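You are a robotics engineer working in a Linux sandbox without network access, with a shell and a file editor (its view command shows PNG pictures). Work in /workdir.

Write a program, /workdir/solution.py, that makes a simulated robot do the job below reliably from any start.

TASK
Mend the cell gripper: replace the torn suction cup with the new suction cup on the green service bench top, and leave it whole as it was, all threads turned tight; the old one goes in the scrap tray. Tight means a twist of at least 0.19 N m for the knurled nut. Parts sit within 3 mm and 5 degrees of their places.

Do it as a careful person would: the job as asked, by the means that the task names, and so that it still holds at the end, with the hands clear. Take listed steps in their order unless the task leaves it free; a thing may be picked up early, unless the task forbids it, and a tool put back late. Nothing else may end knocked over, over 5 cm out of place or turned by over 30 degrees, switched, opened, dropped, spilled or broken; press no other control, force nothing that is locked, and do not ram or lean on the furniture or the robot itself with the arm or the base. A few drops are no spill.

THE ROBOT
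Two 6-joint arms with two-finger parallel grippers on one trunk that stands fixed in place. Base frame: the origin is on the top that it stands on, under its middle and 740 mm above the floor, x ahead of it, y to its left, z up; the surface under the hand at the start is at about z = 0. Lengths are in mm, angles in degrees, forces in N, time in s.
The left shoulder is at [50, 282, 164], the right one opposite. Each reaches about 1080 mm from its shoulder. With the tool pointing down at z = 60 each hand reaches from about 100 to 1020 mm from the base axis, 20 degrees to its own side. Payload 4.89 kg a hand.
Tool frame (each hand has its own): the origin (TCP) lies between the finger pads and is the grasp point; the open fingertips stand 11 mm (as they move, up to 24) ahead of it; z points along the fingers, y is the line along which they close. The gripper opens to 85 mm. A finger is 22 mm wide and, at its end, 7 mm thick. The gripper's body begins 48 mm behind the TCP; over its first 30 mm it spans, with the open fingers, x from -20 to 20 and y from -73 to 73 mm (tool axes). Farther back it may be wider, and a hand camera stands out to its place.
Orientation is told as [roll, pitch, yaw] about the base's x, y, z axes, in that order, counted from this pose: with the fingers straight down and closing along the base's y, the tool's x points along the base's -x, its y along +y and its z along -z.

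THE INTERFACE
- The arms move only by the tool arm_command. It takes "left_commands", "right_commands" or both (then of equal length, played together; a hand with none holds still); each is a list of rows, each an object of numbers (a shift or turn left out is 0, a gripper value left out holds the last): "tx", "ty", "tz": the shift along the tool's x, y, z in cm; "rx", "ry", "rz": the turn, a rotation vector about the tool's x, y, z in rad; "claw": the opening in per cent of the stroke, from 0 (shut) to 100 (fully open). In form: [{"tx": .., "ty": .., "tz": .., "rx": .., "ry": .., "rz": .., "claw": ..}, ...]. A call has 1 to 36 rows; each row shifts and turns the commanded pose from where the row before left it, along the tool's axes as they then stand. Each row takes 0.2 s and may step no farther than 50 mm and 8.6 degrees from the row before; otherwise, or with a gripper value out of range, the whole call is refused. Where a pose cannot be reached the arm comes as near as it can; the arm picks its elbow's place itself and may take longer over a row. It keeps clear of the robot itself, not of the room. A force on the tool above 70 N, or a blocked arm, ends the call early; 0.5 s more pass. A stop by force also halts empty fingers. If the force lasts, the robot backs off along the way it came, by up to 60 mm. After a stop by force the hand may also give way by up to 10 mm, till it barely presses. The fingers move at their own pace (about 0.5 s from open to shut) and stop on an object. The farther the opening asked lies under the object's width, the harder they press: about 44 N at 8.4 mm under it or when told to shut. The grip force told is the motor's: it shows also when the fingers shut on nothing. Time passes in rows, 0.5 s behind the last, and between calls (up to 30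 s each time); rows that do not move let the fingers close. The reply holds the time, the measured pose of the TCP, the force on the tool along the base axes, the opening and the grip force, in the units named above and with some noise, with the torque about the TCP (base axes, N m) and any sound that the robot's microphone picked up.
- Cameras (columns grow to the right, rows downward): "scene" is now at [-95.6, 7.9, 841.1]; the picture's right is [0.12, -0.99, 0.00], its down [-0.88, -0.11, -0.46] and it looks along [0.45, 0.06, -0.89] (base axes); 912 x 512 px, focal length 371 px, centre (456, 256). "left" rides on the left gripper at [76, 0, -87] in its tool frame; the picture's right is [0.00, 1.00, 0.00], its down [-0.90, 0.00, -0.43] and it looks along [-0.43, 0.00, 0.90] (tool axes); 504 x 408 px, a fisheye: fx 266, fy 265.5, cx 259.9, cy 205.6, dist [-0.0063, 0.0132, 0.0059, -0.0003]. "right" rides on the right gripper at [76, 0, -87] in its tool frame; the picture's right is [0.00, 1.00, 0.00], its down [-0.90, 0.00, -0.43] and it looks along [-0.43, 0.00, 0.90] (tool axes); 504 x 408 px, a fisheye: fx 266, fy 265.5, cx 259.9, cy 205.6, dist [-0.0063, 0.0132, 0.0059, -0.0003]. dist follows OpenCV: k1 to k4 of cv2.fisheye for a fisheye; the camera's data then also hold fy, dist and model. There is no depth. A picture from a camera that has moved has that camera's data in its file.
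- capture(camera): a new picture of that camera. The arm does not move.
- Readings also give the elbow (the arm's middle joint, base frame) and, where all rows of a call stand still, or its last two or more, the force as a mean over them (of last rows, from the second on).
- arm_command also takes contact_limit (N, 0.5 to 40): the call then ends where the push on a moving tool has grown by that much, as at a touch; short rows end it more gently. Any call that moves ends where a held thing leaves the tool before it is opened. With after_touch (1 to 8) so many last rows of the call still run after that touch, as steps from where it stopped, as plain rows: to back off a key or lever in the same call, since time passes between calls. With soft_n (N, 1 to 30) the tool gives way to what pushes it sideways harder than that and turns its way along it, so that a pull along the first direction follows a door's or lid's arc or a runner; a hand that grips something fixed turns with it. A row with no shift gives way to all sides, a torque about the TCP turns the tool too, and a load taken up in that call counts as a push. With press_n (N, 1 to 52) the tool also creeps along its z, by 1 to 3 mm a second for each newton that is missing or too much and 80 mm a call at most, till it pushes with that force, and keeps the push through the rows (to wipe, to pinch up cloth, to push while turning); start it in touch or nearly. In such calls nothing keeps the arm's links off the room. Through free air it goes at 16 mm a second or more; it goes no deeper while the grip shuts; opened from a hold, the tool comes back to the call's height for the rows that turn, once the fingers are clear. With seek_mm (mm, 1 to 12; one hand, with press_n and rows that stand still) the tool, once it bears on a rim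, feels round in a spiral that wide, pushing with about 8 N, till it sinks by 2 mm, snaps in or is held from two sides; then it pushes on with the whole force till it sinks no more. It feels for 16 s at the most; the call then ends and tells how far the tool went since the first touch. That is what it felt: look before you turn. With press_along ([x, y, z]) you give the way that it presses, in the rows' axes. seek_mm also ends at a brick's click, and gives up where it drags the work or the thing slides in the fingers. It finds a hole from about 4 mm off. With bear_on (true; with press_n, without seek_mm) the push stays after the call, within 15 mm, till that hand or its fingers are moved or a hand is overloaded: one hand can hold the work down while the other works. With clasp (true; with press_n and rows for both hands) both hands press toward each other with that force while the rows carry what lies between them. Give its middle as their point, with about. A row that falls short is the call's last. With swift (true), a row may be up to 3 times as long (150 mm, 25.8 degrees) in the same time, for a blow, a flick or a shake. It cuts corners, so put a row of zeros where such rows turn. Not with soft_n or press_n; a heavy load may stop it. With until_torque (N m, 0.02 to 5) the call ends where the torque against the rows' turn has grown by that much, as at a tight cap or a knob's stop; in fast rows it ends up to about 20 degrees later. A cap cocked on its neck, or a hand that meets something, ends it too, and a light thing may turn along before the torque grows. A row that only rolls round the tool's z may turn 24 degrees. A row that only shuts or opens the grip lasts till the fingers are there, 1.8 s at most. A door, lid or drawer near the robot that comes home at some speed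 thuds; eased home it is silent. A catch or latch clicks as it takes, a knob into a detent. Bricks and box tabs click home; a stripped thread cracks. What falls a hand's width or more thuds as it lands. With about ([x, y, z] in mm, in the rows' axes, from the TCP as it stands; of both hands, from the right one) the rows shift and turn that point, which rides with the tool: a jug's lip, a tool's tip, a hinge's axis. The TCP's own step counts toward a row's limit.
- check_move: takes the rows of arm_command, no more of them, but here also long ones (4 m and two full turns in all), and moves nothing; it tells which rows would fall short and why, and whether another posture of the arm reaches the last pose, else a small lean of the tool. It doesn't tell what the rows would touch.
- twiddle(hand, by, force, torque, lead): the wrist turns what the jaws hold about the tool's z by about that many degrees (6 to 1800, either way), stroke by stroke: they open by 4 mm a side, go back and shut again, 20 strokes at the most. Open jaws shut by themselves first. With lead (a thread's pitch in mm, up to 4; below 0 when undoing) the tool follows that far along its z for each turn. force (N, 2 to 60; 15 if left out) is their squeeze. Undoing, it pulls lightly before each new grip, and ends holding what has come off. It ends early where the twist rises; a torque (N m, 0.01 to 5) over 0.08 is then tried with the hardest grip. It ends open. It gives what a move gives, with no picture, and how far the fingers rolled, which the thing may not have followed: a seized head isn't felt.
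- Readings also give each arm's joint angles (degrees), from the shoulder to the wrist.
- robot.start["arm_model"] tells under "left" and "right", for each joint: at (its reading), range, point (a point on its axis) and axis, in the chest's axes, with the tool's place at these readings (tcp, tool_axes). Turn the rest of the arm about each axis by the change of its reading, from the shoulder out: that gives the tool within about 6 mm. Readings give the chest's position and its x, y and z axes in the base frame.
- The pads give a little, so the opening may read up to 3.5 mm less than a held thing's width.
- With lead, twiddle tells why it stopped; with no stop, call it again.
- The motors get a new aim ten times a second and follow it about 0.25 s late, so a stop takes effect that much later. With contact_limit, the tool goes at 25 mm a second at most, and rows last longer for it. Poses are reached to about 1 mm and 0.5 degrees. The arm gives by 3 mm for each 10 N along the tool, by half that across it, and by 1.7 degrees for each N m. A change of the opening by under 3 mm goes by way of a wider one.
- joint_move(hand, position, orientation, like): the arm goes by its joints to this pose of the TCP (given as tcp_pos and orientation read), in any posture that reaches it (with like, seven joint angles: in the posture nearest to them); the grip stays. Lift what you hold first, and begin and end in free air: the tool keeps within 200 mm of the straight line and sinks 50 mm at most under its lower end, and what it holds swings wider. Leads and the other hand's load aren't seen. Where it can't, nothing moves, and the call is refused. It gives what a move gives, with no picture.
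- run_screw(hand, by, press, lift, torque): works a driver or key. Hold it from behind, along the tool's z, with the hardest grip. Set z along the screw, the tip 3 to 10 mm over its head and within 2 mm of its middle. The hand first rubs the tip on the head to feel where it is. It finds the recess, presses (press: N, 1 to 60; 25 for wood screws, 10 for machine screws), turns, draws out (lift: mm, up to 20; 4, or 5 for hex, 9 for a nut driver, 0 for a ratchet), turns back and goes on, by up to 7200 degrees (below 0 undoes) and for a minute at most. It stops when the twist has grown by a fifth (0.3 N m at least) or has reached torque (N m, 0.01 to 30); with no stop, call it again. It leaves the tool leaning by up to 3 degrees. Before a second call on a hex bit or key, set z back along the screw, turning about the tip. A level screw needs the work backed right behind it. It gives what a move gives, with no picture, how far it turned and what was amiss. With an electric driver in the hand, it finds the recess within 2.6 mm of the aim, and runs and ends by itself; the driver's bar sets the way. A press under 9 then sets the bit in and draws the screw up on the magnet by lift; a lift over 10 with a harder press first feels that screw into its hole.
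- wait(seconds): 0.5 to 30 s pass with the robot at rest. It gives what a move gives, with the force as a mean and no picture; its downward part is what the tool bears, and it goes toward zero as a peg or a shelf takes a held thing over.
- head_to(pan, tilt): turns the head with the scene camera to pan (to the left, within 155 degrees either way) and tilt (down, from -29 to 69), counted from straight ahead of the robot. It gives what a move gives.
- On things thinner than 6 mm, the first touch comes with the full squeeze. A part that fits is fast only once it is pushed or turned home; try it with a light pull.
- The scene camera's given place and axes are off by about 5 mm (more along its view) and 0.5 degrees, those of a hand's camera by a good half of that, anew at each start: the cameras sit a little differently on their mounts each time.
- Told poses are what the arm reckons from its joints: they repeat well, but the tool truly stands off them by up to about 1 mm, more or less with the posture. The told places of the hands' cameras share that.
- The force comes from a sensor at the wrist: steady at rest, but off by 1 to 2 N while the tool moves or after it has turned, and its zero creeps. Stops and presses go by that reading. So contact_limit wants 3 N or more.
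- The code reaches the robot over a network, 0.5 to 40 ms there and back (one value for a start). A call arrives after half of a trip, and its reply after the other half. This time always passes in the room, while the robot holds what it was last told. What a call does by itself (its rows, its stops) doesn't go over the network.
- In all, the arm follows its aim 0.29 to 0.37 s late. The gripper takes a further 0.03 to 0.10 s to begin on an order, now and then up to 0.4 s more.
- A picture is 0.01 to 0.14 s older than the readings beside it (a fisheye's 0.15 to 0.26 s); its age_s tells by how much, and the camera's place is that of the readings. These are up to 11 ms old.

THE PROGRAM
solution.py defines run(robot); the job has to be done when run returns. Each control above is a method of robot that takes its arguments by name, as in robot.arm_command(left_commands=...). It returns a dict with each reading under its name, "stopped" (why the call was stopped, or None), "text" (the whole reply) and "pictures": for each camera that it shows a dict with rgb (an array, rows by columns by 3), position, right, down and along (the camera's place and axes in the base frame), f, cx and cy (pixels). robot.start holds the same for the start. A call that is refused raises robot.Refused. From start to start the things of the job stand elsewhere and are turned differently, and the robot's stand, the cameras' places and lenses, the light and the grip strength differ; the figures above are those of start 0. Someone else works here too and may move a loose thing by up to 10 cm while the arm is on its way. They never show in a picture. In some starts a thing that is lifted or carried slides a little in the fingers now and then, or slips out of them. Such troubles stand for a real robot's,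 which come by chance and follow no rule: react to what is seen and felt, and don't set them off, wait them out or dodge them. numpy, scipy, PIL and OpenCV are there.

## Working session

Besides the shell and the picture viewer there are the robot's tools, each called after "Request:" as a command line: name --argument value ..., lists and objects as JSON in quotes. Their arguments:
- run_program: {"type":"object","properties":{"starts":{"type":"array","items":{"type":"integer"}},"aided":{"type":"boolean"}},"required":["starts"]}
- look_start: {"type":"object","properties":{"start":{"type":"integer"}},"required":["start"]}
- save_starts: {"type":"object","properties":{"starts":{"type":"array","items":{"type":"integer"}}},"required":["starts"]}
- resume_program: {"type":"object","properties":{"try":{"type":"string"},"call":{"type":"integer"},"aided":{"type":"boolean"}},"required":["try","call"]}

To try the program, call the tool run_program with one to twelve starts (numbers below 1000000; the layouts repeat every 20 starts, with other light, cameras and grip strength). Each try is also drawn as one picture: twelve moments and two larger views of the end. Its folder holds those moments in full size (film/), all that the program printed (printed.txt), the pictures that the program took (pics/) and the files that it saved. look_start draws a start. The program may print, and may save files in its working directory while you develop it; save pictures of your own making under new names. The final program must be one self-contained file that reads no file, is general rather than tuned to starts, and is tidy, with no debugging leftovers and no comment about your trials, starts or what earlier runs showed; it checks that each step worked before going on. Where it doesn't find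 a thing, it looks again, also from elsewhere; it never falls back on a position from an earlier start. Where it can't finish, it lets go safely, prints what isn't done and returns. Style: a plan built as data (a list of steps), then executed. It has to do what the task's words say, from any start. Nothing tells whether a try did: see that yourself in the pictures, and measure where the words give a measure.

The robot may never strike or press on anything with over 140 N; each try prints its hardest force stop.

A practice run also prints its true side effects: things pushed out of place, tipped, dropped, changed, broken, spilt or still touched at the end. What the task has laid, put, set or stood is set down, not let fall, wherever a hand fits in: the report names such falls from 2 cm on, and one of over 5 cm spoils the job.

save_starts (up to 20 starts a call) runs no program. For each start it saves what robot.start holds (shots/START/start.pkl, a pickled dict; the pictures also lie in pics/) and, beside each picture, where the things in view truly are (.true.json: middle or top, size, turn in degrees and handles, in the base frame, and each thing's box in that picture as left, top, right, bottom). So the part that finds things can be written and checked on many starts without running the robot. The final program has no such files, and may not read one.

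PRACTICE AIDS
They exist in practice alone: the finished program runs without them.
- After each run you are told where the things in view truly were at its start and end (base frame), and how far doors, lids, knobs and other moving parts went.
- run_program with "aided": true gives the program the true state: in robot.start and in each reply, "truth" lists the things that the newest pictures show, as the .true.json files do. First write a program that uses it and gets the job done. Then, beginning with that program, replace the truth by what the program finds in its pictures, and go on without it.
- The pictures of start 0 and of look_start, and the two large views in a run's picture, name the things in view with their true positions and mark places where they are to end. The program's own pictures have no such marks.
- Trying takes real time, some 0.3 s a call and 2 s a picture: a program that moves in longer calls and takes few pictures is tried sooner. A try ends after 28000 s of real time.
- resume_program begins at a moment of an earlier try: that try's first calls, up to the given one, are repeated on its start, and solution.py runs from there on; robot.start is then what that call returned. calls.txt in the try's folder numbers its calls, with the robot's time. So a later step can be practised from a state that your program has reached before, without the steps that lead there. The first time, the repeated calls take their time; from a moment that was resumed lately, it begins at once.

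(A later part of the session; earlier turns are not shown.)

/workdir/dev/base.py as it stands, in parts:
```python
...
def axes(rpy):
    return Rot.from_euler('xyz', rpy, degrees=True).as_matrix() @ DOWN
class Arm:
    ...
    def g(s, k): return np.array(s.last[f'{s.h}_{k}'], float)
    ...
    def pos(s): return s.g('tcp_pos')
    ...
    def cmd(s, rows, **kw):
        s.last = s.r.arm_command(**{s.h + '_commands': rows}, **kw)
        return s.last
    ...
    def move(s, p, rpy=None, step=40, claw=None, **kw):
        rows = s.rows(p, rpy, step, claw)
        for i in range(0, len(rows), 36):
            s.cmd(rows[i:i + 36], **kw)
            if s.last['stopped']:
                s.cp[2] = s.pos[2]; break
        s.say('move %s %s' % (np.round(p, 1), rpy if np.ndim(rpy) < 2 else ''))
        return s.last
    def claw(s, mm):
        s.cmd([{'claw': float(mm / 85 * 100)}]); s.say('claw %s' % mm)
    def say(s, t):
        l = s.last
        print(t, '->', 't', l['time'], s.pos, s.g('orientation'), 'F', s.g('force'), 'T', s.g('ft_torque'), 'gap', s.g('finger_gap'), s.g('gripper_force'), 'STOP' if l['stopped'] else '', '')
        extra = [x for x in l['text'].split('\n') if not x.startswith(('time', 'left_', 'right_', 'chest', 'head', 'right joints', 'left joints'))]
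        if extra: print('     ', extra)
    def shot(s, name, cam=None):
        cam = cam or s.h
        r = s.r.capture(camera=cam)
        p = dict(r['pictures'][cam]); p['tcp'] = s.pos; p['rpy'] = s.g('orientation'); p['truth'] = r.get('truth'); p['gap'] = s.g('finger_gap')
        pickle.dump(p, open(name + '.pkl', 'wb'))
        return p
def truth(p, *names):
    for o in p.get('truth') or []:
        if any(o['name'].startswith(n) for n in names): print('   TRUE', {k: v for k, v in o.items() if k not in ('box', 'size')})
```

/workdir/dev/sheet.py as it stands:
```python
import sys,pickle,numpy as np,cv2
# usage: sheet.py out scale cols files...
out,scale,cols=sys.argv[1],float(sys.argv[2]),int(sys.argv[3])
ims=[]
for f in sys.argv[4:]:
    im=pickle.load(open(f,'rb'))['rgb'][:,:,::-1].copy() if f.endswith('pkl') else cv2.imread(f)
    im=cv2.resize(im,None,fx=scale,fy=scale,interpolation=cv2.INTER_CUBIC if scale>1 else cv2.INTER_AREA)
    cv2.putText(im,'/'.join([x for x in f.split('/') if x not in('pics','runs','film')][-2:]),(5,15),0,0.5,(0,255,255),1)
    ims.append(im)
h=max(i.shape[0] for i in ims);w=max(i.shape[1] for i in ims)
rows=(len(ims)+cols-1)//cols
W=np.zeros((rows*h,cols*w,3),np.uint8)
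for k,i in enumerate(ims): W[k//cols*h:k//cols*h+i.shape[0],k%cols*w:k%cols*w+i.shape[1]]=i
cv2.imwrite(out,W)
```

Request:
resume_program --try "005_start0" --call 82 --aided true

```text
start 0: the program ran to its end; ended at 326 s after 64 calls; force stops 0; side effects: grip cup worn is still touched; picture: runs/006_start0/film.png
truly, at the start (base frame, mm): suction cup middle [368.0, 59.0, 90.0], turned -90.0 degrees; suction cup middle [368.0, 80.0, 90.0], turned -90.0 degrees; suction cup middle [263.0, -11.0, 26.0], turned -177.0 degrees; suction cup middle [368.0, -37.0, 90.0], turned -90.0 degrees; retaining plate middle [368.0, 21.0, 98.0], turned -90.0 degrees; knurled nut middle [368.0, 21.0, 115.0], turned -90.0 degrees; torn suction cup middle [368.0, -17.0, 90.0], turned -90.0 degrees; grip scrap top [379.0, -137.0, 4.0], turned -99.0 degrees; scrap tray middle [379.0, -137.0, 18.0], turned -99.0 degrees
truly, at the end (base frame, mm): suction cup middle [368.0, 59.0, 90.0], turned -90.0 degrees; suction cup middle [368.0, 80.0, 90.0], turned -90.0 degrees; suction cup middle [263.0, -11.0, 26.0], turned -177.0 degrees; suction cup middle [368.0, -37.0, 90.0], turned -90.0 degrees; retaining plate middle [520.0, -60.0, 10.0], turned -90.0 degrees; knurled nut middle [500.0, 100.0, 8.0], turned -163.0 degrees; torn suction cup middle [368.0, -17.0, 159.0], turned -90.0 degrees; grip scrap top [379.0, -137.0, 4.0], turned -99.0 degrees; scrap tray middle [379.0, -137.0, 18.0], turned -99.0 degrees
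.02 -0.06 -0.03] gap 50.4 0.1  
move [368.   59.2 160. ] [0, 0, 90] -> t 312.2 [367.5  59.4 159.6] [-0.3  0.2 89.9] F [ 0.6  0.1 -0.6] T [-0.02  0.09 -0.02] gap 50.4 0.1  
move [368.  -16.8 160. ] [0, 0, 90] -> t 313.3 [367.4 -16.9 159.5] [-0.2  0.  89.9] F [ 0.1 -0.2 -0.9] T [ 0.02  0.03 -0.03] gap 30.4 0.1  
move [368.  -16.8 116. ] [0, 0, 90] -> t 315.2 [367.9 -16.6 116.4] [-0.2  0.2 89.9] F [-0.4 -0.2  0. ] T [ 0.03 -0.04 -0.01] gap 30.4 0.0  
claw 6 -> t 316.4 [368.  -16.6 116.4] [-0.2  0.2 89.9] F [0.  0.3 0.2] T [-0.04  0.   -0.02] gap 12.7 27.4  
move [368.  -16.8 119. ] None -> t 317.4 [367.8 -16.7 118.7] [-0.2  0.2 89.9] F [ 0.1 -0.5 -0.9] T [ 0.06  0.01 -0.02] gap 12.7 27.3  
move [368.  -16.8 122. ] None -> t 318.5 [367.7 -16.4 121.6] [-0.2  0.2 89.9] F [ 0.5  0.1 -1.5] T [-0.02  0.09 -0.01] gap 12.7 27.7  
move [368.  -16.8 125. ] None -> t 319.6 [367.9 -16.7 125.2] [-0.3  0.2 89.9] F [-1.   0.2 -1.2] T [-0.04 -0.14 -0.03] gap 12.7 27.3  
move [368.  -16.8 128. ] None -> t 320.7 [367.9 -16.4 127.7] [-0.2  0.2 89.9] F [-0.3 -0.3 -1.6] T [ 0.04 -0.04 -0.02] gap 12.7 27.2  
move [368.  -16.8 131. ] None -> t 321.8 [367.6 -16.8 130.6] [-0.2  0.2 90. ] F [-0.3 -0.4 -1.2] T [ 0.06 -0.04 -0.02] gap 12.7 27.5  
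move [368.  -16.8 134. ] None -> t 322.9 [367.8 -16.9 133.9] [-0.2  0.2 89.9] F [-0.4  0.1 -1.3] T [-0.02 -0.05 -0.02] gap 12.7 27.6  
move [368.  -16.8 137. ] None -> t 324.0 [367.7 -16.7 136.8] [-0.2  0.2 89.9] F [-0.5  0.  -1.8] T [-0.01 -0.06 -0.04] gap 12.7 27.2  
move [368.  -16.8 140. ] None -> t 325.1 [367.6 -16.7 139.7] [-0.2  0.2 89.9] F [-0.2 -0.1 -1.5] T [ 0.01 -0.03 -0.03] gap 12.7 28.0  
   TRUE {'name': 'suction cup', 'centre': [368.0, 59.0, 90.0], 'yaw': -90.0, 'tilt': 0, 'foot_top_z': [64.0, 116.0]}
   TRUE {'name': 'suction cup', 'centre': [368.0, 80.0, 90.0], 'yaw': -90.0, 'tilt': 0, 'foot_top_z': [64.0, 116.0]}
   TRUE {'name': 'suction cup', 'centre': [263.0, -11.0, 26.0], 'yaw': -177.0, 'tilt': 0, 'foot_top_z': [0.0, 52.0]}
   TRUE {'name': 'suction cup', 'centre': [368.0, -37.0, 90.0], 'yaw': -90.0, 'tilt': 0, 'foot_top_z': [64.0, 116.0]}
   TRUE {'name': 'torn suction cup', 'centre': [368.0, -17.0, 113.0], 'yaw': -90.0, 'tilt': 0, 'foot_top_z': [87.0, 139.0]}
move [368.  -16.8 185. ] [0, 0, 90] -> t 326.2 [367.6 -17.1 185.1] [-0.3  0.2 89.9] F [-0.2  0.5 -1.2] T [-0.07 -0.02 -0.03] gap 12.7 27.7  
   TRUE {'name': 'torn suction cup', 'centre': [368.0, -17.0, 159.0], 'yaw': -90.0, 'tilt': 0, 'foot_top_z': [133.0, 185.0]}
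```

```bash
cd /workdir; cd $(ls -d runs/* | tail -1); head -42 printed.txt | cut -c1-200; python3 ../../dev/sheet.py /tmp/m.png 1 4 a.pkl b.pkl c.pkl d.pkl e.pkl f.pkl g.pkl h.pkl i.pkl j.pkl k.pkl k2.pkl l.pkl n.pkl o.pkl p.pkl
```

```text
move [368.   21.4 143.2] None -> t 259.5 [367.9  21.5 141.9] [  -0.1    0.  -159.9] F [ 0.7  2.8 -1.2] T [-0.37  0.12 -0.02] gap 25.2 17.0  
move [368.   21.4 145.2] None -> t 260.6 [368.   21.5 143.7] [  -0.1    0.  -159.9] F [ 0.2  2.7 -1.9] T [-0.37  0.06 -0.05] gap 25.2 17.3  
move [368.   21.4 147.2] None -> t 261.7 [367.6  21.3 145.6] [  -0.1    0.  -159.9] F [ 0.6  2.6 -1.9] T [-0.35  0.12 -0.03] gap 25.2 16.6  
move [368.   21.4 149.2] None -> t 262.8 [367.9  21.3 147.5] [  -0.1    0.  -159.9] F [ 1.2  2.8 -1.4] T [-0.38  0.2  -0.04] gap 25.2 16.9  
move [368.   21.4 151.2] None -> t 263.9 [367.9  21.4 149.5] [  -0.1    0.  -159.9] F [ 0.5  3.4 -1.9] T [-0.47  0.09 -0.04] gap 25.2 16.9  
move [368.   21.4 153.2] None -> t 265.0 [367.9  21.3 152. ] [  -0.1    0.  -159.9] F [ 0.4  2.9 -2.3] T [-0.4   0.09 -0.05] gap 25.2 16.4  
move [368.   21.4 155.2] None -> t 266.1 [367.9  21.1 153.8] [  -0.1    0.  -159.9] F [ 0.5  2.8 -2.1] T [-0.38  0.09 -0.03] gap 25.2 16.7  
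move [368.   21.4 157.2] None -> t 267.2 [367.9  21.3 155.9] [  -0.1    0.  -159.9] F [ 0.7  3.2 -1.8] T [-0.43  0.12 -0.04] gap 25.2 16.8  
   TRUE {'name': 'knurled nut', 'centre': [368.0, 21.0, 136.0], 'yaw': -53.0, 'tilt': 0, 'foot_top_z': [129.0, 144.0]}
move [368.   21.2 175. ] [0, 0, 90] -> t 270.7 [367.9  21.  173.9] [-0.3 -0.1 90. ] F [-0.5  0.2 -2.2] T [-0.05 -0.07 -0.01] gap 25.2 16.3  
   TRUE {'name': 'knurled nut', 'centre': [368.0, 21.0, 154.0], 'yaw': -163.0, 'tilt': 0, 'foot_top_z': [147.0, 162.0]}
move [500 100 175] [0, 0, 90] -> t 272.2 [499.6 100.6 174.3] [-0.1  0.1 90. ] F [-0.6  0.3 -0.6] T [-0.06 -0.1  -0.01] gap 25.2 16.3  
move [500 100  40] [0, 0, 90] -> t 273.7 [500.3  99.7  39.2] [-0.2  0.1 90. ] F [-0.2  0.4 -0.1] T [-0.06 -0.03  0.01] gap 25.2 16.0  
   TRUE {'name': 'knurled nut', 'centre': [500.0, 100.0, 19.0], 'yaw': -163.0, 'tilt': 0, 'foot_top_z': [12.0, 27.0]}
move [500 100  22] [0, 0, 90] -> t 277.6 [500.5 100.   27. ] [-0.1  0.1 90. ] F [-0.3  1.  -0.4] T [-0.12 -0.03  0.  ] gap 25.2 16.5 STOP 
      ["stopped in row 17 (right hand): the force on the tool changed by as much as was asked; the commanded pose now lies on the row's line, as far along as the tool got"]
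claw 45 -> t 278.7 [500.5  99.9  27. ] [-0.1  0.1 90. ] F [-0.3  0.6 -0.4] T [-0.09 -0.04 -0.01] gap 44.4 0.0  
move [500 100  60] [0, 0, 90] -> t 279.6 [500.1  99.6  60.2] [-0.2  0.1 90. ] F [-0.3  0.5 -1.3] T [-0.06 -0.02 -0.02] gap 44.8 0.1  
   TRUE {'name': 'knurled nut', 'centre': [500.0, 100.0, 8.0], 'yaw': -163.0, 'tilt': 0, 'foot_top_z': [0.0, 15.0]}
move [500 100 170] [0, 0, 90] -> t 280.9 [499.9  99.8 170.3] [-0.2  0.1 90. ] F [ 0.1  0.5 -1.5] T [-0.08  0.02 -0.03] gap 44.8 0.0  
   TRUE {'name': 'knurled nut', 'centre': [500.0, 100.0, 8.0], 'yaw': -163.0, 'tilt': 0, 'foot_top_z': [0.0, 15.0]}
move [368.   21.2 170. ] [0, 0, 90] -> t 282.4 [367.4  21.2 169.8] [-0.3  0.  90. ] F [ 0.   0.1 -0.9] T [-0.02  0.04 -0.01] gap 44.8 0.0  
move [368.   21.2 118. ] [0, 0, 90] -> t 284.4 [367.8  21.4 117.7] [-0.1  0.1 90. ] F [-0.2  0.4 -0.6] T [-0.06 -0.03  0.  ] gap 44.4 0.0  
claw 24 -> t 285.7 [367.7  21.4 117.7] [-0.1  0.1 90. ] F [-1.  -0.1  0.1] T [ 0.02 -0.1  -0.01] gap 32.1 35.3  
move [368.   21.2 123. ] None -> t 287.0 [367.6  21.4 122.7] [-0.1  0.1 90. ] F [-0.1  0.  -2.5] T [ 0.   -0.02 -0.03] gap 32.1 34.9  
move [368.   21.2 128. ] None -> t 288.3 [367.7  21.3 128. ] [-0.1  0.1 90. ] F [-0.5  0.8 -2.9] T [-0.11 -0.07 -0.02] gap 32.1 34.6  
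move [368.   21.2 133. ] None -> t 289.6 [367.8  21.2 133.4] [-0.1  0.1 90. ] F [ 0.   0.3 -2.1] T [-0.05  0.   -0.01] gap 32.1 34.5  
move [368.   21.2 138. ] None -> t 290.9 [367.5  20.9 138.2] [-0.1  0.1 90. ] F [ 0.1  0.4 -1.9] T [-0.07  0.02 -0.02] gap 32.1 34.8  
move [368.   21.2 143. ] None -> t 292.2 [367.3  21.1 143.4] [-0.1  0.1 90. ] F [-0.4  0.2 -2.5] T [-0.03 -0.05 -0.03] gap 32.1 34.4  
move [368.   21.2 148. ] None -> t 293.4 [367.6  21.1 148.4] [-0.1  0.1 90. ] F [-0.2  0.4 -2.1] T [-0.06 -0.02 -0.03] gap 32.1 34.9  
move [368.   21.2 153. ] None -> t 294.7 [367.6  21.2 153.8] [-0.1  0.1 90. ] F [ 0.5  0.9 -1.9] T [-0.13  0.07 -0.02] gap 32.1 34.3  
move [368.   21.2 158. ] None -> t 296.0 [367.5  20.9 158.5] [-0.1  0.1 90. ] F [ 0.   1.1 -1.8] T [-0.15  0.   -0.03] gap 32.1 35.2  
   TRUE {'name': 'suction cup', 'centre': [368.0, 59.0, 90.0], 'yaw': -90.0, 'tilt': 0, 'foot_top_z': [64.0, 116.0]}
   TRUE {'name': 'suction cup', 'centre': [368.0, 80.0, 90.0], 'yaw': -90.0, 'tilt': 0, 'foot_top_z': [64.0, 116.0]}
   TRUE {'name': 'suction cup', 'centre': [263.0, -11.0, 26.0], 'yaw': -177.0, 'tilt': 0, 'foot_top_z': [0.0, 52.0]}
   TRUE {'name': 'suction cup', 'centre': [368.0, -37.0, 90.0], 'yaw': -90.0, 'tilt': 0, 'foot_top_z': [64.0, 116.0]}
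   TRUE {'name': 'retaining plate', 'centre': [368.0, 21.0, 139.0], 'yaw': -90.0, 'tilt': 0, 'foot_top_z': [129.0, 149.0]}
   TRUE {'name': 'torn suction cup', 'centre': [368.0, -17.0, 90.0], 'yaw': -90.0, 'tilt': 0, 'foot_top_z': [64.0, 116.0]}
move [368.   21.2 175. ] [0, 0, 90] -> t 297.0 [367.8  21.3 175.7] [-0.1  0.1 90. ] F [ 0.   0.4 -2.3] T [-0.06  0.01 -0.02] gap 32.1 34.5  
move [520 -60 175] [0, 0, 90] -> t 298.7 [519.6 -59.8 175.6] [-0.1  0.1 90. ] F [-0.3  0.8 -2. ] T [-0.12 -0.04 -0.03] gap 32.1 34.5  
move [520 -60  45] [0, 0, 90] -> t 300.2 [519.7 -59.8  46.1] [-0.2  0.1 90. ] F [ 0.7  0.1 -1.8] T [-0.01  0.09  0.  ] gap 32.1 34.5  
   TRUE {'name': 'retaining plate', 'centre': [520.0, -60.0, 26.0], 'yaw': -90.0, 'tilt': 0, 'foot_top_z': [16.0, 36.0]}
```

View /tmp/m.png

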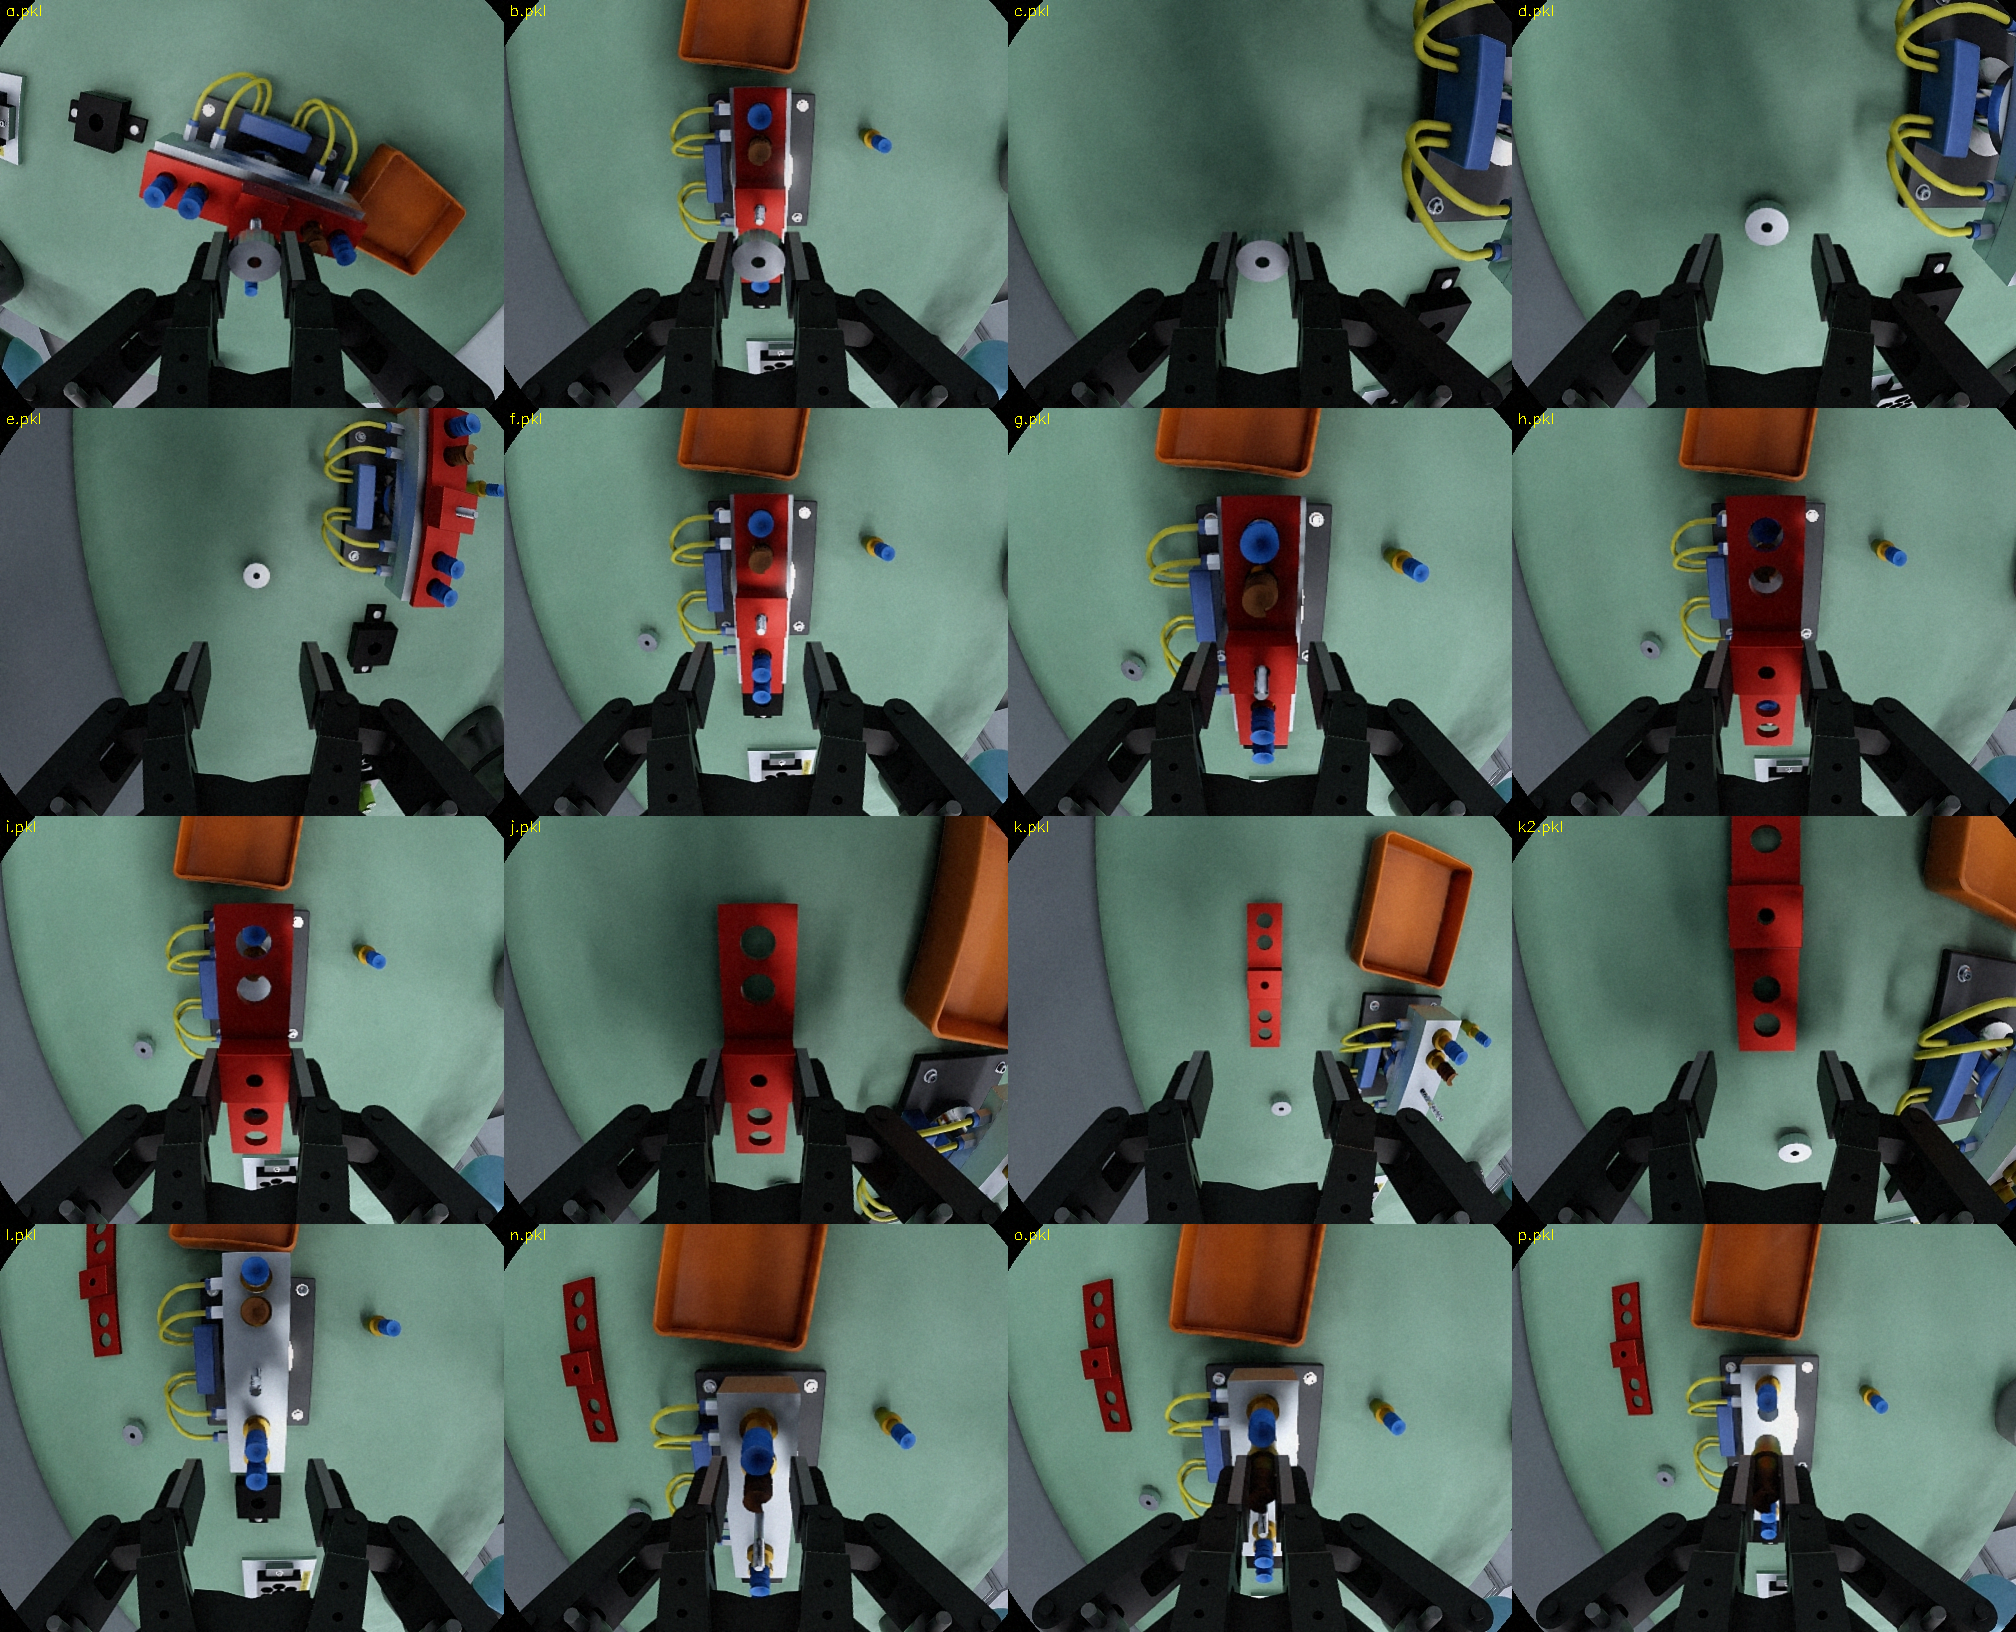

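```bash
cd /workdir; cat > dev/e6.py <<'EOF'
def roll(a, deg, dz=0, rate=23, **kw):
    n = int(np.ceil(abs(deg) / rate))
    a.cmd([{'rz': -np.radians(deg / n), 'tz': -dz / n / 10}] * n, **kw); a.say('roll %s' % deg)
    if a.last['stopped']:
        a.cR = axes([0, 0, a.g('orientation')[2]])
    else:
        a.cR = Rot.from_euler('z', deg, degrees=True).as_matrix() @ a.cR; a.cp = a.cp + [0, 0, dz]
def run(robot):
    np.set_printoptions(suppress=True)
    a = Arm(robot, 'right'); a.cR = axes([0, 0, 0])
    c = np.array([368., 21.2, 0]); Y = [0, 0, 90]
    a.move(c + [0, 0, 170], [0, 0, 0], claw=85); a.shot('v0')
    roll(a, 90); a.shot('v1')
    roll(a, 90); a.shot('v2')
    roll(a, -270); a.shot('v3')
    a.move(c + [0, 0, 135], [0, 0, -100], claw=36, step=10)
    for k in range(8):
        a.claw(20)
        if k == 0:
            for j in range(8): roll(a, 2)
        roll(a, 280 - 16 * (k == 0), 280 / 360)
        if k < 7:
            a.claw(34); roll(a, -280)
    a.move(a.cp + [0, 0, 16], None, step=2, contact_limit=8)
    truth(a.shot('a'), 'knurled')
    a.move(c + [0, 0, 175], Y)
    a.move([500, 100, 175], Y)
    a.move([500, 100, 35], Y)
    a.move([500, 100, 22], Y, step=1, contact_limit=6)
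    a.claw(45)
    a.move([500, 100, 170], Y)
    a.move(c + [0, 0, 170], Y)
    a.move(c + [0, 0, 118], Y, step=10)
    a.claw(24)
    a.move(c + [0, 0, 165], Y, step=4)
    a.move([520, -60, 165], Y)
    a.move([520, -60, 38], Y)
    a.move([520, -60, 22], Y, step=1, contact_limit=6)
    a.claw(50)
    a.move([520, -60, 170], Y)
    a.move(c + [0, -38, 160], Y, claw=30)
    a.move(c + [0, -38, 116], Y, step=8)
    a.claw(6)
    a.move(c + [0, -38, 145], Y, step=4)
    a.move(c + [0, -38, 180], Y)
    a.move([379, -137, 180], Y)
    a.move([379, -137, 64], Y)
    a.move([379, -137, 50], Y, step=1, contact_limit=6)
    a.claw(30)
    a.move([379, -137, 170], Y); truth(a.shot('b'), 'torn')
    a.move(c + [0, 38, 150], Y); a.shot('c')
    a.move(c + [0, 0, 150], Y); a.shot('c2')
    a.move([263, -11, 160], Y)
    a.move([263, -11, 90], Y, claw=50); a.shot('d')
    a.move([263, -11, 52], Y, step=10); a.shot('e')
    a.claw(6); truth(a.shot('f'), 'suction')
    a.move([263, -11, 180], Y)
    a.move(c + [0, -38, 180], Y)
    a.move(c + [0, -38, 138], Y, step=10); truth(a.shot('g'), 'suction')
    a.move(c + [0, -38, 110], Y, step=1, contact_limit=6); truth(a.shot('h'), 'suction')
    if a.pos[2] > 118: return
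    a.claw(30)
    a.move(c + [0, -38, 170], Y)
    a.move([520, -60, 170], Y, claw=50)
    a.move([520, -60, 30], Y, step=25)
    a.claw(24)
    a.move([520, -60, 170], Y)
    a.move(c + [0, 0, 170], Y)
    a.move(c + [0, 0, 157], Y); truth(a.shot('i'), 'retain')
    a.move(c + [0, 0, 112], Y, step=1.5, contact_limit=6); truth(a.shot('j'), 'retain')
    if a.pos[2] > 120: return
    a.claw(45)
    a.move(c + [0, 0, 170], Y)
    a.move([500, 100, 170], Y)
    a.move([500, 100, 27], Y, step=25); a.shot('k')
    a.claw(20)
    a.move([500, 100, 170], Y)
    a.move(c + [0, 0, 170], [0, 0, 180])
    a.move(c + [0, 0, 155], None); truth(a.shot('l'), 'knurled')
    a.move(c + [0, 0, 135], None, step=1, contact_limit=6); truth(a.shot('m'), 'knurled')
    if a.pos[2] > 143: return
    a.move(a.cp + [0, 0, -1])
    for k in range(10):
        a.claw(20)
        roll(a, -280, -280 / 360, rate=15, until_torque=0.2); st = a.last['stopped']
        truth(a.shot('n%d' % k), 'knurled')
        if st: break
        a.claw(34); roll(a, 280)
EOF
cat dev/base.py dev/e6.py > solution.py
```

```text
(no output)
```

Request:
run_program --starts '[0]' --aided true

```text
start 0: the program ran to its end; ended at 271 s after 154 calls; force stops 0; side effects: grip nut is still touched; picture: runs/007_start0/film.png
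truly, at the start (base frame, mm): suction cup middle [368.0, 59.0, 90.0], turned -90.0 degrees; suction cup middle [368.0, 80.0, 90.0], turned -90.0 degrees; suction cup middle [263.0, -11.0, 26.0], turned -177.0 degrees; suction cup middle [368.0, -37.0, 90.0], turned -90.0 degrees; retaining plate middle [368.0, 21.0, 98.0], turned -90.0 degrees; knurled nut middle [368.0, 21.0, 115.0], turned -90.0 degrees; torn suction cup middle [368.0, -17.0, 90.0], turned -90.0 degrees; grip scrap top [379.0, -137.0, 4.0], turned -99.0 degrees; scrap tray middle [379.0, -137.0, 18.0], turned -99.0 degrees
truly, at the end (base frame, mm): suction cup middle [368.0, 59.0, 90.0], turned -90.0 degrees; suction cup middle [368.0, 80.0, 90.0], turned -90.0 degrees; suction cup middle [369.0, -17.0, 90.0], turned -177.0 degrees; suction cup middle [368.0, -38.0, 90.0], turned -90.0 degrees; retaining plate middle [368.0, 21.0, 98.0], turned -90.0 degrees; knurled nut middle [368.0, 21.0, 115.0], turned -11.0 degrees; torn suction cup middle [380.0, -136.0, 30.0], turned -90.0 degrees; grip scrap top [379.0, -137.0, 4.0], turned -99.0 degrees; scrap tray middle [379.0, -137.0, 18.0], turned -99.0 degrees
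126.0]}
claw 34 -> t 226.7 [369.3  22.  141.3] [  -0.2    0.  -100.4] F [ -5.5 -14.8   2.2] T [ 1.92 -0.95  0.16] gap 34.4 0.1  
roll 280 -> t 230.0 [368.3  21.6 140.7] [  0.   -0.1 179.8] F [-0.1 -0.1 -1. ] T [0.02 0.   0.01] gap 34.4 0.1  
claw 20 -> t 231.1 [368.3  21.3 140.8] [  0.   -0.1 179.8] F [ 0.5 -1.7 -0.3] T [-0.03  0.02  0.  ] gap 25.6 23.0  
roll -280 -> t 237.2 [368.2  21.6 140. ] [  -0.2    0.1 -100.4] F [ -8.5 -14.8   3.1] T [ 1.86 -0.98  0.18] gap 25.6 23.0  
   TRUE {'name': 'knurled nut', 'centre': [368.0, 21.0, 118.0], 'yaw': 28.0, 'tilt': 0, 'foot_top_z': [110.0, 125.0]}
claw 34 -> t 238.3 [369.1  21.8 141.2] [  -0.1    0.1 -100.1] F [ -5.5 -14.1   3.5] T [ 1.83 -0.96  0.15] gap 33.6 0.0  
roll 280 -> t 241.6 [369.1  21.7 140.9] [  0.    0.  179.7] F [-0.6  0.4  0.2] T [-0.05 -0.08  0.  ] gap 33.6 0.1  
claw 20 -> t 242.7 [369.1  21.4 141. ] [  0.1   0.  179.7] F [ 0.  -0.3  0.6] T [-0.02  0.    0.01] gap 26.0 26.1  
roll -280 -> t 248.8 [368.3  22.2 140. ] [  -0.2    0.3 -100.6] F [ -6.8 -11.7   3.3] T [ 1.92 -0.94  0.18] gap 26.0 26.3  
   TRUE {'name': 'knurled nut', 'centre': [368.0, 21.0, 117.0], 'yaw': 108.0, 'tilt': 0, 'foot_top_z': [109.0, 124.0]}
claw 34 -> t 249.9 [368.5  21.5 141. ] [   0.    -0.2 -100.2] F [ -4.9 -14.4   2.9] T [ 1.88 -0.87  0.16] gap 34.0 0.0  
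roll 280 -> t 253.2 [368.9  21.4 140.5] [ -0.1   0.  179.9] F [-0.3 -0.2  0.3] T [ 0.03 -0.04  0.01] gap 34.0 0.0  
claw 20 -> t 254.3 [368.8  21.4 140.7] [ -0.1   0.  179.9] F [-0.2 -0.4  0.8] T [-0.01 -0.02  0.01] gap 25.2 21.2  
roll -280 -> t 260.8 [368.4  21.9 140. ] [  -0.2    0.1 -100.5] F [ -8.2 -14.1   2.5] T [ 1.75 -1.    0.18] gap 25.2 21.2  
   TRUE {'name': 'knurled nut', 'centre': [368.0, 21.0, 116.0], 'yaw': -174.0, 'tilt': 0, 'foot_top_z': [109.0, 124.0]}
claw 34 -> t 262.3 [368.3  21.7 141. ] [   0.2    0.3 -100.1] F [ -5.  -14.2   2.9] T [ 1.85 -0.89  0.17] gap 34.4 0.0  
roll 280 -> t 265.6 [368.5  21.8 140.9] [  0.1  -0.1 179.6] F [0.4 0.1 0.1] T [0.   0.05 0.  ] gap 34.4 0.0  
claw 20 -> t 266.7 [368.7  21.2 140.9] [  0.1   0.  179.6] F [ 0.4 -0.1  0.1] T [-0.01  0.04  0.  ] gap 25.6 23.0  
roll -280 -> t 271.4 [368.6  21.2 140.4] [  0.   0. -24.] F [-4.4 -9.7  2.3] T [ 1.22 -0.69  0.05] gap 25.2 21.8 STOP 
      ['stopped in row 15 (right hand): the torque grew by the amount asked; the commanded pose is now the measured one']
   TRUE {'name': 'knurled nut', 'centre': [368.0, 21.0, 115.0], 'yaw': -11.0, 'tilt': 0, 'foot_top_z': [108.0, 123.0]}
```

```bash
cd /workdir; cd $(ls -d runs/* | tail -1); grep -E "roll|STOP|TRUE|\[\"|\['" printed.txt | grep -v "'centre': \[368.0, \(59\|80\|79\|-37\|-38\)"| cut -c1-150 | head -60
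```

```text
roll 90 -> t 4.0 [368.4  21.6 170. ] [ 0.  -0.1 90.1] F [ 2.   5.8 -0.4] T [-0.73  0.35 -0.05] gap 85.3 0.0  
roll 90 -> t 5.6 [368.5  21.6 169.9] [   0.1   -0.1 -179.9] F [ 3.   7.8 -1.5] T [-1.    0.51 -0.08] gap 85.3 0.1  
roll -270 -> t 8.7 [368.6  21.8 169.7] [ -0.1  -0.2 -89.9] F [-2.3 -5.8  1.4] T [ 0.76 -0.41  0.08] gap 85.3 0.0  
roll 2 -> t 12.2 [368.2  21.6 134.3] [ -0.2   0.1 -98.1] F [-2.1 -6.2  2.1] T [ 0.82 -0.34  0.01] gap 25.6 21.4  
roll 2 -> t 13.1 [368.2  21.6 134.3] [ -0.2   0.1 -96. ] F [-2.6 -5.7  1.7] T [ 0.76 -0.44  0.02] gap 25.6 21.6  
roll 2 -> t 14.0 [368.2  21.6 134.3] [ -0.2   0.1 -93.9] F [-2.3 -5.9  1.4] T [ 0.78 -0.39  0.03] gap 25.6 21.7  
roll 2 -> t 14.8 [368.2  21.6 134.3] [ -0.2   0.1 -92.3] F [-2.2 -5.7  2. ] T [ 0.75 -0.38  0.02] gap 25.6 22.2  
roll 2 -> t 15.8 [368.2  21.6 134.3] [ -0.2   0.1 -90.3] F [-2.2 -5.6  1.4] T [ 0.73 -0.38  0.03] gap 25.6 21.4  
roll 2 -> t 16.6 [368.2  21.6 134.3] [ -0.2   0.1 -88.3] F [-2.7 -5.1  2.5] T [ 0.63 -0.38  0.04] gap 25.6 21.6  
roll 2 -> t 17.5 [368.2  21.6 134.3] [ -0.2   0.1 -86.3] F [-2.3 -5.   2. ] T [ 0.67 -0.38  0.02] gap 25.6 21.2  
roll 2 -> t 18.4 [368.1  21.6 134.3] [ -0.1   0.1 -84.3] F [-2.6 -5.3  1.9] T [ 0.68 -0.42  0.03] gap 25.6 21.1  
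roll 264 -> t 21.5 [368.3  21.3 135.1] [ -0.1   0.1 179.9] F [ 2.5  9.1 -2. ] T [-1.09  0.42 -0.12] gap 25.6 21.3  
roll -280 -> t 25.9 [368.5  21.1 135.9] [   0.     0.  -100.1] F [-2.9 -6.2  1.3] T [ 0.8  -0.5   0.07] gap 34.4 0.2  
roll 280 -> t 30.4 [368.1  21.2 136.7] [  -0.1    0.  -180. ] F [ 3.5  8.4 -2.6] T [-1.02  0.54 -0.11] gap 25.6 22.6  
roll -280 -> t 34.8 [368.1  20.9 136.8] [ -0.1  -0.1 -99.8] F [-2.7 -6.5  1.7] T [ 0.87 -0.46  0.07] gap 33.6 0.0  
roll 280 -> t 39.2 [368.   21.2 137.9] [ -0.2  -0.1 179.8] F [ 3.2  7.9 -4.8] T [-1.02  0.54 -0.11] gap 26.0 26.5  
roll -280 -> t 43.6 [368.1  21.  138.4] [  -0.2    0.  -100. ] F [-2.3 -5.8  1.9] T [ 0.74 -0.4   0.07] gap 34.0 0.0  
roll 280 -> t 48.0 [367.9  21.3 139.4] [ -0.1   0.1 179.9] F [ 3.1  8.  -1.8] T [-1.04  0.57 -0.12] gap 25.6 21.5  
roll -280 -> t 52.4 [368.3  21.2 139.6] [  -0.1    0.  -100. ] F [-2.2 -5.9  0.9] T [ 0.79 -0.39  0.06] gap 33.6 0.0  
roll 280 -> t 56.7 [368.3  21.3 140.3] [  -0.1    0.1 -180. ] F [ 3.3  7.9 -4.5] T [-1.03  0.56 -0.12] gap 25.2 21.1  
roll -280 -> t 61.1 [368.2  21.1 141.1] [ -0.1   0.  -99.9] F [-2.4 -6.   0.8] T [ 0.78 -0.41  0.07] gap 34.4 0.1  
roll 280 -> t 65.6 [368.   21.2 141.9] [  -0.1    0.  -180. ] F [ 3.3  8.6 -1.8] T [-1.13  0.59 -0.12] gap 26.0 24.0  
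roll -280 -> t 70.0 [368.2  21.2 142. ] [  0.3  -0.1 -99.9] F [-2.3 -5.9  1.1] T [ 0.77 -0.4   0.08] gap 34.0 0.0  
roll 280 -> t 74.4 [368.2  21.6 143.1] [  0.1  -0.1 179.9] F [ 2.1  7.2 -2.7] T [-0.94  0.44 -0.13] gap 25.6 26.1  
roll -280 -> t 78.8 [368.6  21.6 143.3] [   0.    -0.1 -100. ] F [-2.3 -5.9  0.7] T [ 0.76 -0.4   0.06] gap 34.0 0.0  
roll 280 -> t 83.2 [368.2  21.4 144.8] [  -0.1   -0.1 -180. ] F [ 3.   8.2 -2.2] T [-1.07  0.53 -0.1 ] gap 25.2 20.8  
   TRUE {'name': 'knurled nut', 'centre': [368.0, 21.0, 138.0], 'yaw': -13.0, 'tilt': 0, 'foot_top_z': [131.0, 146.0]}
move [500 100  22] [0, 0, 90] -> t 94.8 [500.4 100.5  30. ] [-0.1  0.  90.3] F [-0.5 -0.4  0.1] T [ 0.05 -0.09  0.  ] gap 25.2 20.9 STOP 
      ["stopped in row 13 (right hand): the force on the tool changed by as much as was asked; the commanded pose now lies on the row's line, as far a
move [520 -60  22] [0, 0, 90] -> t 111.1 [520.9 -59.5  30.1] [ 0.   0.  89.9] F [-0.5 -0.2  1.3] T [-0.23  0.08 -0.02] gap 32.1 39.4 STOP 
      ["stopped in row 12 (right hand): the force on the tool changed by as much as was asked; the commanded pose now lies on the row's line, as far a
move [ 379 -137   50] [0, 0, 90] -> t 127.0 [ 379.6 -135.8   56. ] [-0.1  0.  89.9] F [0.4 0.2 0.6] T [-0.04  0.05  0.  ] gap 12.7 27.9 STOP 
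      ["stopped in row 12 (right hand): the force on the tool changed by as much as was asked; the commanded pose now lies on the row's line, as far a
   TRUE {'name': 'torn suction cup', 'centre': [380.0, -136.0, 30.0], 'yaw': -90.0, 'tilt': 0, 'foot_top_z': [4.0, 56.0]}
   TRUE {'name': 'suction cup', 'centre': [264.0, -11.0, 26.0], 'yaw': -177.0, 'tilt': 0, 'foot_top_z': [0.0, 52.0]}
   TRUE {'name': 'suction cup', 'centre': [369.0, -17.0, 112.0], 'yaw': -177.0, 'tilt': 0, 'foot_top_z': [86.0, 138.0]}
move [368.  -16.8 110. ] [0, 0, 90] -> t 147.8 [368.5 -16.1 116.1] [-0.2 -0.1 89.8] F [0.6 0.4 0.2] T [-0.04  0.09  0.01] gap 12.7 27.7 STOP 
      ["stopped in row 26 (right hand): the force on the tool changed by as much as was asked; the commanded pose now lies on the row's line, as far a
   TRUE {'name': 'suction cup', 'centre': [369.0, -17.0, 90.0], 'yaw': -177.0, 'tilt': 0, 'foot_top_z': [64.0, 116.0]}
   TRUE {'name': 'retaining plate', 'centre': [368.0, 21.0, 137.0], 'yaw': -90.0, 'tilt': 0, 'foot_top_z': [127.0, 147.0]}
move [368.   21.2 112. ] [0, 0, 90] -> t 165.0 [368.3  21.2 118.5] [-0.2 -0.2 89.8] F [ 0.6 -0.2  0.5] T [0.04 0.07 0.  ] gap 32.1 39.7 STOP 
      ["stopped in row 30 (right hand): the force on the tool changed by as much as was asked; the commanded pose now lies on the row's line, as far a
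   TRUE {'name': 'retaining plate', 'centre': [368.0, 21.0, 98.0], 'yaw': -90.0, 'tilt': 0, 'foot_top_z': [88.0, 108.0]}
   TRUE {'name': 'knurled nut', 'centre': [369.0, 21.0, 136.0], 'yaw': -14.0, 'tilt': 1, 'foot_top_z': [128.0, 144.0]}
move [368.   21.2 135. ] None -> t 181.3 [368.   21.3 142. ] [  0.2  -0.2 179.8] F [-0.4  0.5  0.4] T [-0.12  0.07  0.01] gap 25.2 22.4 STOP 
      ["stopped in row 17 (right hand): the force on the tool changed by as much as was asked; the commanded pose now lies on the row's line, as far a
   TRUE {'name': 'knurled nut', 'centre': [368.0, 21.0, 121.0], 'yaw': -14.0, 'tilt': 0, 'foot_top_z': [114.0, 129.0]}
roll -280 -> t 189.6 [368.   21.1 141.1] [ -0.1   0.2 -99.9] F [ -8.7 -14.3   4. ] T [ 1.79 -1.02  0.18] gap 25.2 21.8  
   TRUE {'name': 'knurled nut', 'centre': [368.0, 21.0, 121.0], 'yaw': 67.0, 'tilt': 0, 'foot_top_z': [113.0, 128.0]}
roll 280 -> t 194.0 [369.3  21.2 140.8] [   0.1    0.  -180. ] F [-0.4  0.   0.1] T [-0.01 -0.07  0.  ] gap 34.4 0.0  
roll -280 -> t 200.8 [368.4  21.8 140.1] [  -0.2    0.1 -100.1] F [ -7.6 -14.5   2.4] T [ 1.87 -0.89  0.18] gap 25.6 22.6  
   TRUE {'name': 'knurled nut', 'centre': [368.0, 21.0, 120.0], 'yaw': 149.0, 'tilt': 0, 'foot_top_z': [112.0, 127.0]}
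roll 280 -> t 205.2 [369.   22.1 140.8] [  0.   0. 180.] F [ 0.5  0.  -0.4] T [-0.01  0.07  0.  ] gap 33.6 0.3  
roll -280 -> t 212.8 [368.5  21.9 140.1] [  -0.2    0.3 -100.1] F [ -8.5 -10.8   3. ] T [ 1.79 -1.    0.18] gap 26.0 25.9  
   TRUE {'name': 'knurled nut', 'centre': [368.0, 21.0, 119.0], 'yaw': -131.0, 'tilt': 0, 'foot_top_z': [112.0, 127.0]}
roll 280 -> t 217.6 [368.8  21.2 140.9] [  0.1   0.1 179.8] F [ 0.  -0.1  0.4] T [ 0.01 -0.01 -0.01] gap 34.0 0.1  
roll -280 -> t 225.6 [368.2  21.7 140.1] [  -0.2    0.  -100.3] F [ -7.8 -14.9   2.7] T [ 1.84 -0.92  0.19] gap 25.2 20.5  
   TRUE {'name': 'knurled nut', 'centre': [368.0, 21.0, 118.0], 'yaw': -53.0, 'tilt': 0, 'foot_top_z': [111.0, 126.0]}
roll 280 -> t 230.0 [368.3  21.6 140.7] [  0.   -0.1 179.8] F [-0.1 -0.1 -1. ] T [0.02 0.   0.01] gap 34.4 0.1  
roll -280 -> t 237.2 [368.2  21.6 140. ] [  -0.2    0.1 -100.4] F [ -8.5 -14.8   3.1] T [ 1.86 -0.98  0.18] gap 25.6 23.0  
```

```bash
cd /workdir; python3 - <<'EOF'
s=open('dev/e6.py').read()
open('dev/base.py','a').write(s[:s.index('def run')])
EOF
cat > dev/e7.py <<'EOF'
def tz(a, n=4):
    v = []
    for k in range(n):
        a.last = a.r.wait(seconds=0.5); v.append([*a.g('force'), *a.g('ft_torque')])
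    print('    yaw', a.g('orientation')[2], 'Tz %.3f' % np.mean(v, 0)[5], np.array(v)[:, 5], a.g('gripper_force'))
def run(robot):
    np.set_printoptions(suppress=True)
    a = Arm(robot, 'right'); a.cR = axes([0, 0, 0])
    a.say = lambda t: print(t, a.last['stopped'] or '', [x for x in a.last['text'].split('\n') if not x.startswith(('time', 'left', 'right', 'chest', 'head'))], end=' ')
    c = np.array([368., 21.2, 0]); Y = [0, 0, 90]
    a.move(c + [0, 0, 170], Y, claw=36)
    a.move(c + [0, 0, 135], Y, claw=36, step=10); tz(a)
    a.claw(16); tz(a)
    for j in range(4): roll(a, 0.5); tz(a, 2)
    roll(a, 28); tz(a)
    roll(a, -20); tz(a)
    for j in range(4): roll(a, -2); tz(a, 2)
    for j in range(8): roll(a, -1); tz(a, 2)
    truth(a.shot('a'), 'knurled')
    for j in range(8): roll(a, -2); tz(a, 2)
    truth(a.shot('a'), 'knurled')
    for j in range(4): roll(a, -5); tz(a, 2)
    truth(a.shot('a'), 'knurled')
    a.claw(36); tz(a); truth(a.shot('a'), 'knurled')
    a.claw(16); tz(a)
    for j in range(8): roll(a, 1); tz(a, 2)
    truth(a.shot('a'), 'knurled')
    for j in range(8): roll(a, 4); tz(a, 2)
    truth(a.shot('a'), 'knurled')
EOF
cat dev/base.py dev/e7.py > solution.py
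```

```text
(no output)
```

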